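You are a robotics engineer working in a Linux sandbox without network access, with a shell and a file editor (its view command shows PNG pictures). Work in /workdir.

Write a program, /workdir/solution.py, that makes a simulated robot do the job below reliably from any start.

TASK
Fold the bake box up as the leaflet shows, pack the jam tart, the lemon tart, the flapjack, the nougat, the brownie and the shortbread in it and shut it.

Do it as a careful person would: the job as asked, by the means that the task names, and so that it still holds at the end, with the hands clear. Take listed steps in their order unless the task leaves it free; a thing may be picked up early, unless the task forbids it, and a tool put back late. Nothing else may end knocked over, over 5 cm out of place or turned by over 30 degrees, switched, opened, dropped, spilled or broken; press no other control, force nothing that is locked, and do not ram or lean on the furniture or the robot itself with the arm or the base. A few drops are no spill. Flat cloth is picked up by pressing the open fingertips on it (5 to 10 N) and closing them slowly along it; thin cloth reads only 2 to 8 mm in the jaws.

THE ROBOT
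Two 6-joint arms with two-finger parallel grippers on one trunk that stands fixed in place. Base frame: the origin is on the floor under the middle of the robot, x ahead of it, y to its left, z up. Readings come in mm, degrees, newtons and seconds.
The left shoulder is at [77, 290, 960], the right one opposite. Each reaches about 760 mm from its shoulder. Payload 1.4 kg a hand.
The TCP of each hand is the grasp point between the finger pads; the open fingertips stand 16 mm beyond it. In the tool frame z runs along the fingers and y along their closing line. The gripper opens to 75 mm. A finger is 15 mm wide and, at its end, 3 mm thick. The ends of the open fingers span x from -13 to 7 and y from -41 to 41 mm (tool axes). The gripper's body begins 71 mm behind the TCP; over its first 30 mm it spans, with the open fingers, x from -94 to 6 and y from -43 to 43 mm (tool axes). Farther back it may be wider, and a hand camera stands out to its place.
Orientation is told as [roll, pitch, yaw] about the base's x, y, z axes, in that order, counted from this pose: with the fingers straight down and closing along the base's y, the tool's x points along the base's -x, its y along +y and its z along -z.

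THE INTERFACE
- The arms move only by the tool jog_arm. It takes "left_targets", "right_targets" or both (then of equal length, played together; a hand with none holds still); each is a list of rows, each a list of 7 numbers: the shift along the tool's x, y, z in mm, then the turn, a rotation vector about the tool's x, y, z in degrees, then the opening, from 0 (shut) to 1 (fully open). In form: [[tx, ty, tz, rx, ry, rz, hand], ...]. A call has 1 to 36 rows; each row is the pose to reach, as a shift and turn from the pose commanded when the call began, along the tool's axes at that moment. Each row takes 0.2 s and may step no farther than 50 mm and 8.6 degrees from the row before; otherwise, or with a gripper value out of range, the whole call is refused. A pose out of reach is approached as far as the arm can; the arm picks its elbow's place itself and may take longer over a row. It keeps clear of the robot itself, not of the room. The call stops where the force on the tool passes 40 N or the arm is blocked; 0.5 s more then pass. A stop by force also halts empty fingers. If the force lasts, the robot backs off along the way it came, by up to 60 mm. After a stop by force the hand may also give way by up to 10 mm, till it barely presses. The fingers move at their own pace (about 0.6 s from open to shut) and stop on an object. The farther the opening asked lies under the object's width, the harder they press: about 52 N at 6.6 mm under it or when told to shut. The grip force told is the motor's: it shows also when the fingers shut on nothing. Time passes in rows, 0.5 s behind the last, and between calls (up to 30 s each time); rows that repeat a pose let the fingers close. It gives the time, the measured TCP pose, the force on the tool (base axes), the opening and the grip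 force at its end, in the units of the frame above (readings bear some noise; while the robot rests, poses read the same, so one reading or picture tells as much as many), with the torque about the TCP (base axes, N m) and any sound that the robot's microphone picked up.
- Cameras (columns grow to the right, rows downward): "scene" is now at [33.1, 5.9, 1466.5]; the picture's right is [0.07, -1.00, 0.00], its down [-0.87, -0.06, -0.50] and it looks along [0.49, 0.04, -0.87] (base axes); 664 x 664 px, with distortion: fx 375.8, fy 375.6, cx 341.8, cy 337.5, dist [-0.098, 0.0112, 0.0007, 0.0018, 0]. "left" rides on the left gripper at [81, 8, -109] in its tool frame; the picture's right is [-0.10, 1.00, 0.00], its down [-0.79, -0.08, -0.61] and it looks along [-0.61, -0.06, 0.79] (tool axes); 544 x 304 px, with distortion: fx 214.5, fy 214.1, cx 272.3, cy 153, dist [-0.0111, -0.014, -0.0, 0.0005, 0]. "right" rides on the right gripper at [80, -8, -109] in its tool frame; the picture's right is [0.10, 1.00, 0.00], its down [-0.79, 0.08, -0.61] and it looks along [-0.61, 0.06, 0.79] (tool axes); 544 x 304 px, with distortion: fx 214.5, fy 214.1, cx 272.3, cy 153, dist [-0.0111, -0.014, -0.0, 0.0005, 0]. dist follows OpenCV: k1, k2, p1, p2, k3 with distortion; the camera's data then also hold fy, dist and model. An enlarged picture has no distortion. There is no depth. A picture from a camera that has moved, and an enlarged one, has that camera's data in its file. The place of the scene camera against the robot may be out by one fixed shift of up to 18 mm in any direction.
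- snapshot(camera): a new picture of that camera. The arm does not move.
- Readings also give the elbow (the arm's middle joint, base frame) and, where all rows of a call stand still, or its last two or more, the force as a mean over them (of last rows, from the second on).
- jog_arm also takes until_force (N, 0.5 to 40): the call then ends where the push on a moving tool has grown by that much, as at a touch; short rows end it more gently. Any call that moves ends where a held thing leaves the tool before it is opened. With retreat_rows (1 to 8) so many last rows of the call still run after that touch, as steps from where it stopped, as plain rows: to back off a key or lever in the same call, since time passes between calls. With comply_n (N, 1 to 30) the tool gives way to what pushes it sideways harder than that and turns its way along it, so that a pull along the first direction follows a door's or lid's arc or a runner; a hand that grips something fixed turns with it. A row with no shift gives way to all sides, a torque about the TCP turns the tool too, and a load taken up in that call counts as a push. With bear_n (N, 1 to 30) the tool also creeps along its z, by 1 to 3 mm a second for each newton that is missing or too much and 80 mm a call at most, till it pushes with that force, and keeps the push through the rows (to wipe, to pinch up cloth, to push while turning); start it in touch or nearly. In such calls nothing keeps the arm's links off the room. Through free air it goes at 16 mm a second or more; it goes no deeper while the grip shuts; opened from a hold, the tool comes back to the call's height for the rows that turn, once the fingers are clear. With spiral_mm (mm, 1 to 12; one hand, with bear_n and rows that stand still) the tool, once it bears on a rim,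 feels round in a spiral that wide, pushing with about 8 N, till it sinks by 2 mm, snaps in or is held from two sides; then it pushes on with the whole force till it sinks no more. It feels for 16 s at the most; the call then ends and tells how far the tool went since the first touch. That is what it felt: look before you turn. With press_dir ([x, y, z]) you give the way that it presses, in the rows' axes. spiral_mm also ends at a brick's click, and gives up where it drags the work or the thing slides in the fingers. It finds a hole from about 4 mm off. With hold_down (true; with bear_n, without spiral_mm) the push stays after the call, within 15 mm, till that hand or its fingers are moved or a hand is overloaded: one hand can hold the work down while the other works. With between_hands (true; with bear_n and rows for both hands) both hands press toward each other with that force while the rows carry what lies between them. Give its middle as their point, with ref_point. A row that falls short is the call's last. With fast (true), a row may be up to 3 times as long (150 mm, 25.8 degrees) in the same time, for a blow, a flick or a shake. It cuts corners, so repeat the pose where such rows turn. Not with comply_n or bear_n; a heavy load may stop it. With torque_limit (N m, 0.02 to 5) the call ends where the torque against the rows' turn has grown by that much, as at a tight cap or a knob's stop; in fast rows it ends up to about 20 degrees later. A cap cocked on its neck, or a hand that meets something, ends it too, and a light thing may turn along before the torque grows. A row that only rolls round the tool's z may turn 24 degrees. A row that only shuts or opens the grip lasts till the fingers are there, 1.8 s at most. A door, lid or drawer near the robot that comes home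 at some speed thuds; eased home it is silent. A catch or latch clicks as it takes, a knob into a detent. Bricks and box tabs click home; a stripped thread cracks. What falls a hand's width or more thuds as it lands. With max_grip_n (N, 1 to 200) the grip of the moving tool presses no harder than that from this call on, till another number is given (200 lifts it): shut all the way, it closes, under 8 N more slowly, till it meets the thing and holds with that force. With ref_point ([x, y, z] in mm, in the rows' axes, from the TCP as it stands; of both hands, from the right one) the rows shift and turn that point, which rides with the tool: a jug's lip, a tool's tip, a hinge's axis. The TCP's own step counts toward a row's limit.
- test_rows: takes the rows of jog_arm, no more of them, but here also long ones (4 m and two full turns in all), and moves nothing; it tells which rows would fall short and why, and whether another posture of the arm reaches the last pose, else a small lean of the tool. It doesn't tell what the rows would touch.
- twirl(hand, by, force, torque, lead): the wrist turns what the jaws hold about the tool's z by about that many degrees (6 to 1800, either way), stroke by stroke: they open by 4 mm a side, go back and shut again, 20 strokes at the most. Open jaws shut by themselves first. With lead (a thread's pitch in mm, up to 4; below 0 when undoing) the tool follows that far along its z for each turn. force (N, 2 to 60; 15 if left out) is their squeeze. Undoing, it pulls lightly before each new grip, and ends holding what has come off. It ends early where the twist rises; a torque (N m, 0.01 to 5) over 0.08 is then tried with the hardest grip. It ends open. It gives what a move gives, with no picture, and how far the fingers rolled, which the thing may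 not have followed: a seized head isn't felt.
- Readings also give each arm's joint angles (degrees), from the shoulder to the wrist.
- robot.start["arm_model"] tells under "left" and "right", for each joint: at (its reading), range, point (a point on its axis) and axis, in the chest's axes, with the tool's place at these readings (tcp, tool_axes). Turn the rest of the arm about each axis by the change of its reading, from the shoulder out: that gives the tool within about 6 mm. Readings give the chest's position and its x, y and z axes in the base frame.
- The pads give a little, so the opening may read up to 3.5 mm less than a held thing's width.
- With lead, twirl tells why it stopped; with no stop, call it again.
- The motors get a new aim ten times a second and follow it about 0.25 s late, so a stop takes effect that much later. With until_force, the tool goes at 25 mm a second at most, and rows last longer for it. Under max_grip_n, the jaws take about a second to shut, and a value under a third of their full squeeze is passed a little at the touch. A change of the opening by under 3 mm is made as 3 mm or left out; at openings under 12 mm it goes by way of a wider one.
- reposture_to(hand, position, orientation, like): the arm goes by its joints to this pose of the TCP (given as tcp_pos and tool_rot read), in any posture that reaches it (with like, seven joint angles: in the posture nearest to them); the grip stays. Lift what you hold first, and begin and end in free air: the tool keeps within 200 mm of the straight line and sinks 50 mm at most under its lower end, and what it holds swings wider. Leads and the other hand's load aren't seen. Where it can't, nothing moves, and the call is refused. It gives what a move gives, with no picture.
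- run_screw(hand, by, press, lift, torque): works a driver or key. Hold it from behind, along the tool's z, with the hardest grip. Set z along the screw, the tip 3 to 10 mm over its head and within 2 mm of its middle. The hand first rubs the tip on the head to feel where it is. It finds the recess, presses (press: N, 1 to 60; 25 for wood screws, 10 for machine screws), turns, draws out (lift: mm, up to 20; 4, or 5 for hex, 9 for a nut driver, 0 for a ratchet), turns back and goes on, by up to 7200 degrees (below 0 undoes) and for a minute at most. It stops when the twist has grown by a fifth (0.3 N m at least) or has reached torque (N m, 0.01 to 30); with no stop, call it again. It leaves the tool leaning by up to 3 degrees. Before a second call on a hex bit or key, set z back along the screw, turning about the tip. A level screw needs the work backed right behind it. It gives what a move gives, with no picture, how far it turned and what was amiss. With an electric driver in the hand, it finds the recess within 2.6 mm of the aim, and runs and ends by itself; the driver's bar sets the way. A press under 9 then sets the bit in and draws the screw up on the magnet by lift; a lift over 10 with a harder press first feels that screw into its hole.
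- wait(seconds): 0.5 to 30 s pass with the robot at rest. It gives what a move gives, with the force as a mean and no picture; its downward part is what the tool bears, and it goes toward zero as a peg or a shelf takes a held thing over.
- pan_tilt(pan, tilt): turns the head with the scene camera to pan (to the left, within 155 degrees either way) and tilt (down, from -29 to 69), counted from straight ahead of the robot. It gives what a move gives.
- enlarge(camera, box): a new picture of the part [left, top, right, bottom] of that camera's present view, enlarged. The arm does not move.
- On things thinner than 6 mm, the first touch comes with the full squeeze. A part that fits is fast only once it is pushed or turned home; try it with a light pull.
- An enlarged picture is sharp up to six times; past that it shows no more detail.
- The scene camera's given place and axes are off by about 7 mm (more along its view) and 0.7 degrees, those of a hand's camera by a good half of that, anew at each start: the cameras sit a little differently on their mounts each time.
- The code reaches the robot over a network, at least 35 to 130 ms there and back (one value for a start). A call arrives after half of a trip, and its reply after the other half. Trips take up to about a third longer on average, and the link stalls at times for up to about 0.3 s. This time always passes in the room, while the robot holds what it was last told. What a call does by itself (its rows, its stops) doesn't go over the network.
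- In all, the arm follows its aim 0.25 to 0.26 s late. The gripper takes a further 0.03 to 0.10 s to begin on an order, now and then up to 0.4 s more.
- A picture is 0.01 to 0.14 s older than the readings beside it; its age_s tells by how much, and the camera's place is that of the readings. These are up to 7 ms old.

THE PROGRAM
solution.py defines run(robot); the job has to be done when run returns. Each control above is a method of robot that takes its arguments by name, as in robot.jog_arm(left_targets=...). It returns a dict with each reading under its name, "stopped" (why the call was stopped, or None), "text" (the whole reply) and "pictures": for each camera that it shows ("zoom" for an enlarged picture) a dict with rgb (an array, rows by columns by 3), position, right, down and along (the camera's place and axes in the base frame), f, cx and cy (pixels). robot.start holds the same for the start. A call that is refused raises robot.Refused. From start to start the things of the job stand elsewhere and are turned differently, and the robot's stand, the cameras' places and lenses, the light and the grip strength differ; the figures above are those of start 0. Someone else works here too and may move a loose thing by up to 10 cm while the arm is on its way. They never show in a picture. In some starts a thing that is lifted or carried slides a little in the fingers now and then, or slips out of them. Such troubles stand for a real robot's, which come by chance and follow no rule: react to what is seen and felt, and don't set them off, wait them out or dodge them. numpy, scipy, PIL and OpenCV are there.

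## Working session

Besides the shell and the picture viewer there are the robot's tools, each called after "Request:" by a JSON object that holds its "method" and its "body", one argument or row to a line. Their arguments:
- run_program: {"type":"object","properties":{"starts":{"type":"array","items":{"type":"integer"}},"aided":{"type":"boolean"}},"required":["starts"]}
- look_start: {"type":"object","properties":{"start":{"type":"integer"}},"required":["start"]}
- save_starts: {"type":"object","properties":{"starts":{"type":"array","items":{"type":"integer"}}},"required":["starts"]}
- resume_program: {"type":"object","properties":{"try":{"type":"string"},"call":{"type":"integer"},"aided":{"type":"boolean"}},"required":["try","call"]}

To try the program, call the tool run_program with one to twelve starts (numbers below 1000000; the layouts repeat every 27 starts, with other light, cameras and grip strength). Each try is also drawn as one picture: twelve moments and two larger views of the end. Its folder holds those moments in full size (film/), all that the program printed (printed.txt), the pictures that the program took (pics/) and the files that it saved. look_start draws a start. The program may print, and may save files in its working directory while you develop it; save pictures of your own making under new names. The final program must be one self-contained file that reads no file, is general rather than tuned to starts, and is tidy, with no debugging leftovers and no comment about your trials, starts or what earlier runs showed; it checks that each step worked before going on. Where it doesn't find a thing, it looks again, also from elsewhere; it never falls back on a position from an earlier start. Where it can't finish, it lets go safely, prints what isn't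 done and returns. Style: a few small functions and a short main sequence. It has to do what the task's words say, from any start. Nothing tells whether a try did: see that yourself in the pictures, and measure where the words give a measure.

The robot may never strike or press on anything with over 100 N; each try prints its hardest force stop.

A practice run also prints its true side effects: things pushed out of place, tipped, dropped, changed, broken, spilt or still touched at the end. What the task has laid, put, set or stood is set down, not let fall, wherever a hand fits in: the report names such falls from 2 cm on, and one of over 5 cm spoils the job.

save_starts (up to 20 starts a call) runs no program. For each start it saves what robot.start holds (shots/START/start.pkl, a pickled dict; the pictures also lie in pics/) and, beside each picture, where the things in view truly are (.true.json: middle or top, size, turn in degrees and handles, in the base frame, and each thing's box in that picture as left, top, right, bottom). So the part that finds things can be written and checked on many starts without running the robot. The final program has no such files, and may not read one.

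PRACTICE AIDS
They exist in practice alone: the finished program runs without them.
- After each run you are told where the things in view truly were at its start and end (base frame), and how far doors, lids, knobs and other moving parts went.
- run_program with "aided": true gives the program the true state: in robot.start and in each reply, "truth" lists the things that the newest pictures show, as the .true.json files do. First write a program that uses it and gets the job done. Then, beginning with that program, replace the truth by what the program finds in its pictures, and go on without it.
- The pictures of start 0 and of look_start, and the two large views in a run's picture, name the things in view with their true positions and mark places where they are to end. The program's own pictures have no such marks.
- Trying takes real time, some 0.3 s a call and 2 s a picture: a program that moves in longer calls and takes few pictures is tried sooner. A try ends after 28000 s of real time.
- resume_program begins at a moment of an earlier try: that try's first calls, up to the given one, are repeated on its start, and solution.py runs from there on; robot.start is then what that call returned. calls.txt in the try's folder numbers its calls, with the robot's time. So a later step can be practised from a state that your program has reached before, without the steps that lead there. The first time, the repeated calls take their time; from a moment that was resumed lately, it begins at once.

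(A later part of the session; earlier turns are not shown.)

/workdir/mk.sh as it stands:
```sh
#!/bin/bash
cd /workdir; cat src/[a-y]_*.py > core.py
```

```bash
cd /workdir && cat src/h_job.py dev.py; cd my; time python3 dry.py 1 3 5 8 10 13 14 17 20 23 25 26
```

```text
TRIES = 4


class Job:
    """The robot, what it knows of the box, the table and the pastries, and the hand that holds the box down."""

    def __init__(self, robot):
        self.robot, self.arms = robot, Arms(robot)
        self.cameras = Cameras(self.arms)
        self.box = self.table = self.held = None
        self.food, self.packed, self.creases_at_work, self.locked = {}, {}, (), []

    def survey(self):
        """Parks the arms and measures the box's place and its creases with all three cameras."""
        self.clear(*HANDS)
        for box, *spans in ((self.box,), (self.box, 132, 38), (self.box.but(place=(430, 150, 0)), 264, 180)):
            if spans:
                box = match([self.cameras.enlarged('scene', self.table.grid[self.table.top > 0])], box, SLACK[:9], (), *spans)[1]
            views = self.cameras.watch(box)
            seen, box = match(views, box, SLACK, self.creases_at_work, 36, 8)
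            if agreement(seen, box) > 0.65:
                doubted = [name for name in box.loose() if name not in self.locked and agreement(seen, box, [name]) < 0.45]
                seen, box = match_creases(seen, box, SLACK, doubted[:2])
                keep('survey', views, self.box, seen, box, [*self.creases_at_work, *doubted])
                self.box = box.but(dict.fromkeys(self.locked, 90))
                return
            keep('survey', views, self.box, seen, box, self.creases_at_work)
        raise Trouble('the box is not to be seen')

    def suppose(self, name, angle):
        """Tells the next survey at which angle a crease should be now."""
        self.box = self.box.but({name: self.box.angles[name] + angle - self.box.bend(name)})

    def expect(self, name, least):
        if self.box.bend(name) < least:
            raise Trouble(f'the {name} does not stay folded')

    def find_food(self, *names):
        """The spots of the pastries in sight. Where the head does not see the named ones, it looks farther, and then the hands do."""
        self.clear(*HANDS)
        packed = {name: np.r_[self.box.at(*slot), 0] for name, slot in self.packed.items()}
        near = np.vstack([level_grid(spot[:3], 125, 125) for spot in [*self.food.values(), self.box.at(0, 0)]])
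        for camera, grid in [('scene', near)] * bool(self.food) + [(camera, level_grid((450, 0, TABLE), 400, 200)) for camera in CAMERAS]:
            view = self.cameras.enlarged(camera, grid.reshape(-1, 3))
            found = find_food(view, self.table.on_top, self.food, packed)
            keep('food', view, found, self.food)
            if set(names) <= set(found):
                self.food |= found
                return found
        raise Trouble(f'the {names[0]} is not to be seen')

    def look_at_food(self, hand, name):
        """Finds a pastry anew from the hand above it, and gives the way from there to the camera."""
        view, was = balanced(self.cameras.whole(hand)), self.food[name]
        score, spot = fit_pastry(view, name, fit_pastry(view, name, was, 39)[1], 9)
        keep('food', view, {name: spot}, was)
        if score < -0.08 or np.abs(spot - was)[:2].max() > 36:
            raise Trouble(f'the {name} is not where it was')
        self.food = {n: there + (spot - was) * [1, 1, 0, 0] for n, there in self.food.items()} | {name: spot}
        return unit(view.eye - spot[:3] - 10 * UP)

    def hover(self, hand, pose):
        """Brings a hand to rest straight above the pose, clear of the box, and checks that the box is still there."""
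        self.arms.travel(hand, pose.shifted(max(20, TABLE + 68 - pose.point[2]) * UP), self.box.height() + 50)
        self.check_box()

    def check_box(self):
        view = self.cameras.enlarged('scene', self.box.footprint())
        keep('check', [view], self.box, agreement([view], self.box, reach=5))
        if support([view], self.box, reach=5).sum() < -25:
            raise Trouble('the box is not where it was')

    def hold(self, hand, style):
        pin = pin_pose(self.box, *style)
        self.hover(hand, pin)
        self.held = hand, pin
        self.arms.move(hand, [pin.shifted(height * UP) for height in (8, 4, 0, -3)] + [pin], 12)

    def clear(self, *hands):
        """Takes these hands off the box and out of the way; the one that holds it goes last."""
        holder, pin = self.held or (None, None)
        self.arms.park(*(hand for hand in hands if hand != holder))
        if holder in hands:
            self.held = None
            self.arms.move(holder, [pin.shifted(0 * UP), pin.shifted(30 * UP)], 12)
            self.arms.park(holder)

    def slide(self, shift, hand, style):
        """Slides and turns the box by so much (x, y, yaw)."""
        keys = slide_work(self.box).keys
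        way = [keys(self.box.but(place=on), *style) for on in np.linspace(self.box.place, self.box.place + shift, 12)]
        self.hover(hand, way[0][0])
        self.arms.move(hand, way[0][:1] * 3 + way[0][1:] * 6, 12, max_grip_n=15)
        if style[0] in SIDES and not 1 < self.arms.gap(hand) < 6:
            raise Trouble('the fingers do not close on the side wall')
        self.arms.move(hand, [poses[1] for poses in way + way[-1:]], 12)
        note('  slid', hand)
        self.box, last = self.box.but(place=self.box.place + shift), way[-1][0].shifted(0 * UP)
        self.arms.move(hand, [last] * 3 + [last.shifted(55 * UP)], 14)
        self.survey()

    def plan(self, work, *creases):
        """A good plan for the work on these creases. Where that needs it, the box is slid to a better place first."""
        self.clear(*HANDS)
        self.creases_at_work, plan = (), plan_here(work, self.box)
        for _ in range(4):
            score, move = plan_move(work, self.box, self.table) if plan[0] < 14 else (plan[0], None)
            if score < max(plan[0] + 4, -6):
                break
            note('plan %.0f -> %.0f %s' % (plan[0], score, move))
            self.slide(*move)
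            plan = plan_here(work, self.box)
        note('plan %.0f %s %s %s' % plan)
        if plan[0] < -6:
            raise Trouble('no hand reaches the box there')
        self.creases_at_work = creases
        return plan[1:]

    def stage(self, work, *creases):
        """Plans the work, and has the other hand pin the box where the work asks for that."""
        hand, style, pin = self.plan(work, *creases)
        if work.helper:
            self.hold(other(hand), pin)
        return hand, style

    def let_go(self):
        for hand in HANDS:
            self.arms.move(hand, [self.arms.pose(hand).shifted(0 * UP, min(75, self.arms.gap(hand) + 16))] * 3)
        self.clear(*HANDS)

    def do(self, step, *details):
        """Takes a step. After trouble the hands let go, the box is looked at afresh and the step is taken again."""
        for again in range(TRIES):
            try:
                if again:
                    self.let_go()
                    if self.box:
                        self.survey()
                note('== %s %s' % (step.__name__, details))
                return step(self, *details)
            except (Trouble, self.robot.Refused) as trouble:
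                reason = trouble
                note('TROUBLE %s' % trouble)
        raise Trouble(reason)


def get_ready(job):
    """Finds the blank, calibrates the arms and cameras on it, and maps the table."""
    job.arms.park(*HANDS)
    for pan, tilt in ((6, 62), (22, 56), (-10, 66)):
        job.robot.pan_tilt(pan=pan, tilt=tilt)
        seen, blank = match([job.cameras.whole('scene')], Box((430, 150, 0)), (20, 20, 5, 0, 0, 15, 0.7, 0.7, 0), (), 264, 180)
        if agreement(seen, blank) > 0.7:
            break
    else:
        raise Trouble('the blank is not to be seen')
    blank, errors = calibration(list(sightings(job.cameras, blank)), blank)
    for hand, (zero, mount) in errors.items():
        job.arms.zero[hand], job.cameras.mounts[hand] = zero, mount
        job.arms.move(hand, [PARKED[hand]])
    job.cameras.align(blank)
    job.box, job.table = blank, TableMap(job.cameras.parked['scene'], blank)
    job.find_food()


def easiest_first(job, work, names):
    names = list(names)
    while names:
        yield names.pop(np.argmax([plan_here(work(job.box, name), job.box)[0] for name in names]))


def steps(job):
    """The job's steps, in the leaflet's order."""
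    yield get_ready,
    for side in easiest_first(job, flap_work, SIDES):
        yield fold_flap, side, 85
    for ear in easiest_first(job, ear_work, EARS):
        yield fold_ear, ear
    yield fold_flap, 'wall top', 38
    yield raise_front,
    for side in SIDES:
        yield square_side, side
    yield lock_front,
    for wing in easiest_first(job, flap_work, WINGS):
        yield fold_flap, wing, 86
    yield fold_flap, 'lid flap', 45
    yield raise_back,
    for pastry in FOOD:
        yield pack, pastry
    yield shut,


def run(robot):
    job = Job(robot)
    for step, *details in steps(job):
        try:
            job.do(step, *details)
        except Trouble as trouble:
            print('Not done from this step on:', step.__name__.replace('_', ' '), *details[:1], f'({trouble})')
            with contextlib.suppress(Trouble, robot.Refused):
                job.let_go()
            return
import os; os.environ['OMP_NUM_THREADS']=os.environ['OPENBLAS_NUM_THREADS']='1'
import core
from core import *
import pickle,glob,time,traceback
cv2.setNumThreads(1)
np.set_printoptions(precision=1, suppress=True, linewidth=200)
def truth(r): return {t['name']: t for t in r.get('truth', [])}
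def tangles(r): return {n[9:]: t['now'] for n, t in truth(r).items() if 'now' in t}
SHORT={n:''.join(w[0] for w in n.split()).upper() for n in PANELS}; SHORT['lid']='LID'
class D: job=None; last={}; place=None; n=0; angles={}; true=None; food={}; log=None; calls=0; help=False; off=None; trace=None; step=0; texts=set()
def out(*a): print(*a,file=D.log,flush=True)
def note(tag,h=None):
    A=D.job.arms; an=D.angles
    ch=' '.join('%s %.0f'%(SHORT[n],a) for n,a in an.items() if abs(a-D.last.get(n,0))>1.5)
    D.last.update({n:a for n,a in an.items() if abs(a-D.last.get(n,0))>1.5})
    pl=''
    if D.true is not None and (D.place is None or np.abs(D.true-D.place).max()>2.5): D.place=D.true; pl=str(D.true.round().astype(int))
    out('%3.0f #%d'%(A.reply['time_s'],D.calls)+(time.strftime(' %H:%M') if tag[:2] in('==','EN') else ''),tag,'|',ch,pl,'' if h is None else 'g %.1f f %.0f'%(A.gap(h),A.reply[h+'_finger_force']))
    if tag.startswith('==') and D.job.box: save_state(tag)
def save_state(tag):
    j=D.job; c=j.cameras
    if not os.path.exists('fixed.state'): pickle.dump(dict(zero=j.arms.zero,mounts=c.mounts,trims=c.trims,parked={k:slim(v) for k,v in c.parked.items()},table=j.table),open('fixed.state','wb'))
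    pickle.dump(dict(tag=tag,time=j.arms.reply['time_s'],clicks=j.arms.clicks,off=D.off,job={k:v for k,v in vars(j).items() if k not in('robot','arms','cameras','table')}),open('%04d_%.1f.state'%(D.calls,j.arms.reply['time_s']),'wb'))
def slim(x):
    if isinstance(x,list): return [slim(y) for y in x]
    if not isinstance(x,View): return x
    return dict(picture=dict(x.picture),eye=x.eye,axes=x.axes,mask=np.packbits(np.isnan(x.white)),tool=(x.in_tool.eye,x.in_tool.axes) if hasattr(x,'in_tool') else None)
def fat(x):
    if isinstance(x,list): return [fat(y) for y in x]
    if isinstance(x,Box): return Box(x.place,x.angles)
    if not (isinstance(x,dict) and 'picture' in x): return x
    v=View(x['picture']); v.eye,v.axes=x['eye'],x['axes']; v.white[np.unpackbits(x['mask'])[:v.white.size].reshape(v.white.shape)>0]=np.nan
    if x['tool']: v.in_tool=copy.copy(v); v.in_tool.eye,v.in_tool.axes=x['tool']
    return v
def load(f):
    d=pickle.load(open(f,'rb')); d['args']=[fat(x) for x in d['args']]; return d
def keep(kind,*args):
    A=D.job.arms
    if kind=='check' and args[2]>.7: return
    pickle.dump(dict(args=[slim(x) for x in args],true=D.true,angles=dict(D.angles),food=dict(D.food),locked=list(D.job.locked),work=D.job.creases_at_work),open('%03d_%s.pkl'%(D.n,kind),'wb'))
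    if kind in('align','survey'):
        views,_,seen,box,names=args; true=Box(box.place,D.angles); e=box.place-(0 if D.true is None else D.true[:3])
        if kind=='align' and D.true is not None: D.off=args[1].place-D.true[:3]
        bad=[n for n in PANELS if D.angles and abs(box.bend(n)-true.bend(n))>7 and n not in D.job.locked]
        note('  %s%d %.2f %s %s'%(kind[0],D.n,agreement(seen,box),(e-(0 if D.off is None else D.off)).round().astype(int),' '.join('%s%s=%.0f'%('!'*(n in bad),SHORT[n],box.angles[n]) for n in PANELS if n in names or n in bad)))
    if kind=='check': note('  check%d %.2f'%(D.n,args[2]))
    if kind=='food':
        note('  food%d '%D.n+' '.join('%s%s'%(n[:2],np.r_[s[:2]-D.food[n][:2]-(0 if D.off is None else D.off[:2]),0 if 'tart' in n else (s[3]-D.food[n][3]+90)%180-90].round().astype(int) if n in D.food else s.astype(int)) for n,s in args[1].items() if n not in D.job.packed))
    D.n+=1
core.note=note; core.keep=keep
plain_survey=Job.survey
def survey(self):
    if not (D.help and D.angles): return plain_survey(self)
    try: plain_survey(self)
    except Trouble as t:
        if 'seen' not in str(t): raise
    true=Box(D.true[:3]+D.off,D.angles)
    bad=[n for n in PANELS if abs(self.box.angles[n]-true.angles[n])>7 and n not in self.locked]
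    self.box=self.box.but({n:true.angles[n] for n in bad},true.place if np.abs((self.box.place-true.place+180)%360-180).max()>8 else None)
Job.survey=survey
def hear(r,name='',kw={}):
    D.angles.update(tangles(r)); t=truth(r); b=t.get('bake box')
    if b: D.true=np.array([*b['centre'][:2],b['yaw'],b['tilt']])
    D.food.update({n:np.array([*x['centre'],x['yaw']]) for n,x in t.items() if n in FOOD})
    pickle.dump((D.calls,name,{k:v for k,v in r.items() if k.split('_')[0] in('left','right','time','stopped')},tangles(r),D.true,{n:D.food[n] for n in t if n in FOOD}),D.trace); D.trace.flush()
    for l in r.get('text','').split('\n'):
        k=re.sub(r'[-\d.,\[\] ]+','',l)
        if any(w in l for w in ('sound','hear','click','thud')): out('   ',l[:150])
        elif k not in D.texts and 'row' in l: D.texts.add(k); out('   TEXT',l[:250])
    return r
def listen(robot):
    for name in ('jog_arm','snapshot','wait','enlarge','reposture_to','pan_tilt'):
        def wrapped(f=getattr(robot,name),name=name,**kw):
            D.calls+=1; return hear(f(**kw),name,kw)
        setattr(robot,name,wrapped)
def begin(robot):
    D.log=open('log.txt','w'); D.trace=open('trace.bin','wb'); listen(robot); hear(robot.start); D.t0=robot.start.get('time_s')
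    if 'left_tcp_pos' not in robot.start: robot.start=robot.wait(seconds=.5)
    job=D.job=Job(robot); core.zoom=zoom
    return job
def restore(job,f):
    s=pickle.load(open(f,'rb')); x=pickle.load(open(os.path.dirname(f)+'/fixed.state','rb')); c=job.cameras
    job.arms.zero,c.mounts,c.trims,c.parked,job.table=x['zero'],x['mounts'],x['trims'],{k:fat(v) for k,v in x['parked'].items()},x['table']
    vars(job).update(s['job']); job.box=fat(job.box); job.arms.clicks=s['clicks']; D.off=s['off']; job.arms.lose_track(); out('restored',f,s['tag'])
def zoom(job,tag='',cameras=('scene',)):
    for c in cameras: job.cameras.enlarged(c,np.vstack([job.box.at(u,v,h) for u in(-130,130) for v in(-140,140) for h in(0,150)]))
    note('  '+tag)
def guarded(f,*a):
    try: f(*a)
    except Exception: out(traceback.format_exc()); print('CRASH',traceback.format_exc().split(chr(10))[-2])
    note('END cpu %.0f %s'%(time.process_time(),{SHORT[n]:round(a) for n,a in D.angles.items()}))
def run(robot,help=False,steps=None):
    job=begin(robot); core.Job=lambda r:job; D.help=help
    if steps: core.steps=steps
    guarded(core.run,robot)
def resume(robot,runs,first=None,help=True,steps=None):
    """finds the saved state with this time and pose and goes on from its step"""
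    job=begin(robot); core.Job=lambda r:job; D.help=help
    fs=[f for r in runs for f in glob.glob('/workdir/runs/%03d_*/*_*.state'%r) if abs(float(f.split('_')[-1][:-6])-D.t0)<25]
    def far(f):
        s=pickle.load(open(f,'rb')); return abs(s['time']-D.t0)+(0 if D.true is None else np.abs(s['job']['box'].place-s['off']-D.true[:3]).sum())
    f=min(fs,key=far); restore(job,f); tag=first or pickle.load(open(f,'rb'))['tag']; out(time.ctime()); plain=core.steps
    core.steps=steps or (lambda job: itertools.dropwhile(lambda s: not tag.startswith('== %s %s'%(s[0].__name__,str(tuple(s[1:2]))[:-2])),plain(job)))
    guarded(core.run,robot); out(time.ctime())
def stop(job): pass
1 f260 944s cpu29 sl9 
3 f224 945s cpu39 sl10 
5 f292 954s cpu27 sl10 raise_front(4) raise_back(18 l-9 j3=97z111lg26)
8 f240 980s cpu31 sl10 shut(20 l-6 j3=94z199lg72)
10 f260 941s cpu31 sl9 raise_front>(6)
13 f216 915s cpu29 sl7 
14 f224 977s cpu31 sl10 
17 f220 908s cpu28 sl7 shut(18 l-7 j3=95z199lg72)
20 f220 970s cpu32 sl11 raise_front>(6) raise_back(21 l-9 j3=97z111lg26)
23 f304 1018s cpu27 sl13 LLW>(7)
25 f180 959s cpu32 sl10 raise_front(6) shut(16 l-5 j3=93z199lg72)
26 f224 982s cpu28 sl10 raise_front>(4) raise_back(23 l-6 j3=94z112lg26)
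real	3m6.477s
user	5m46.058s
sys	0m14.675s
```

```bash
cd /workdir && cp solution.py my/exp_grip_last.py && printf "import sys; sys.path.insert(0,'/workdir')\nimport dev\ndef run(robot): dev.run(robot,False)\n" > solution.py && ./mk.sh && cp -r src my/src_v12 && cat sm.sh lg.sh
```

```text
for d in runs/$(printf %03d $1)_*; do echo "${d##*start}: short $(grep -c 'STOP  can' $d/log.txt) $(grep END $d/log.txt | grep -o -E "'(LID|LF|BW|WT|[LR]LW|[LR]BE)': -?[0-9]+" | tr -d "':" | sort | tr '\n' ' ')"; grep -E "TROUBLE" $d/log.txt | cut -c1-150 | head -6; done
#!/bin/bash
# lg.sh run start from-pattern count
awk -v p="$3" '$0~p{f=1} f' runs/$(printf %03d $1)_start$2/log.txt | sed -e 's/array//; s/np.float64//g; s/[()'"'"',]//g; s/  */ /g; s/ | *$//; s/\[ /[/g' | cut -c1-${5:-130} | head -${4:-60}
```

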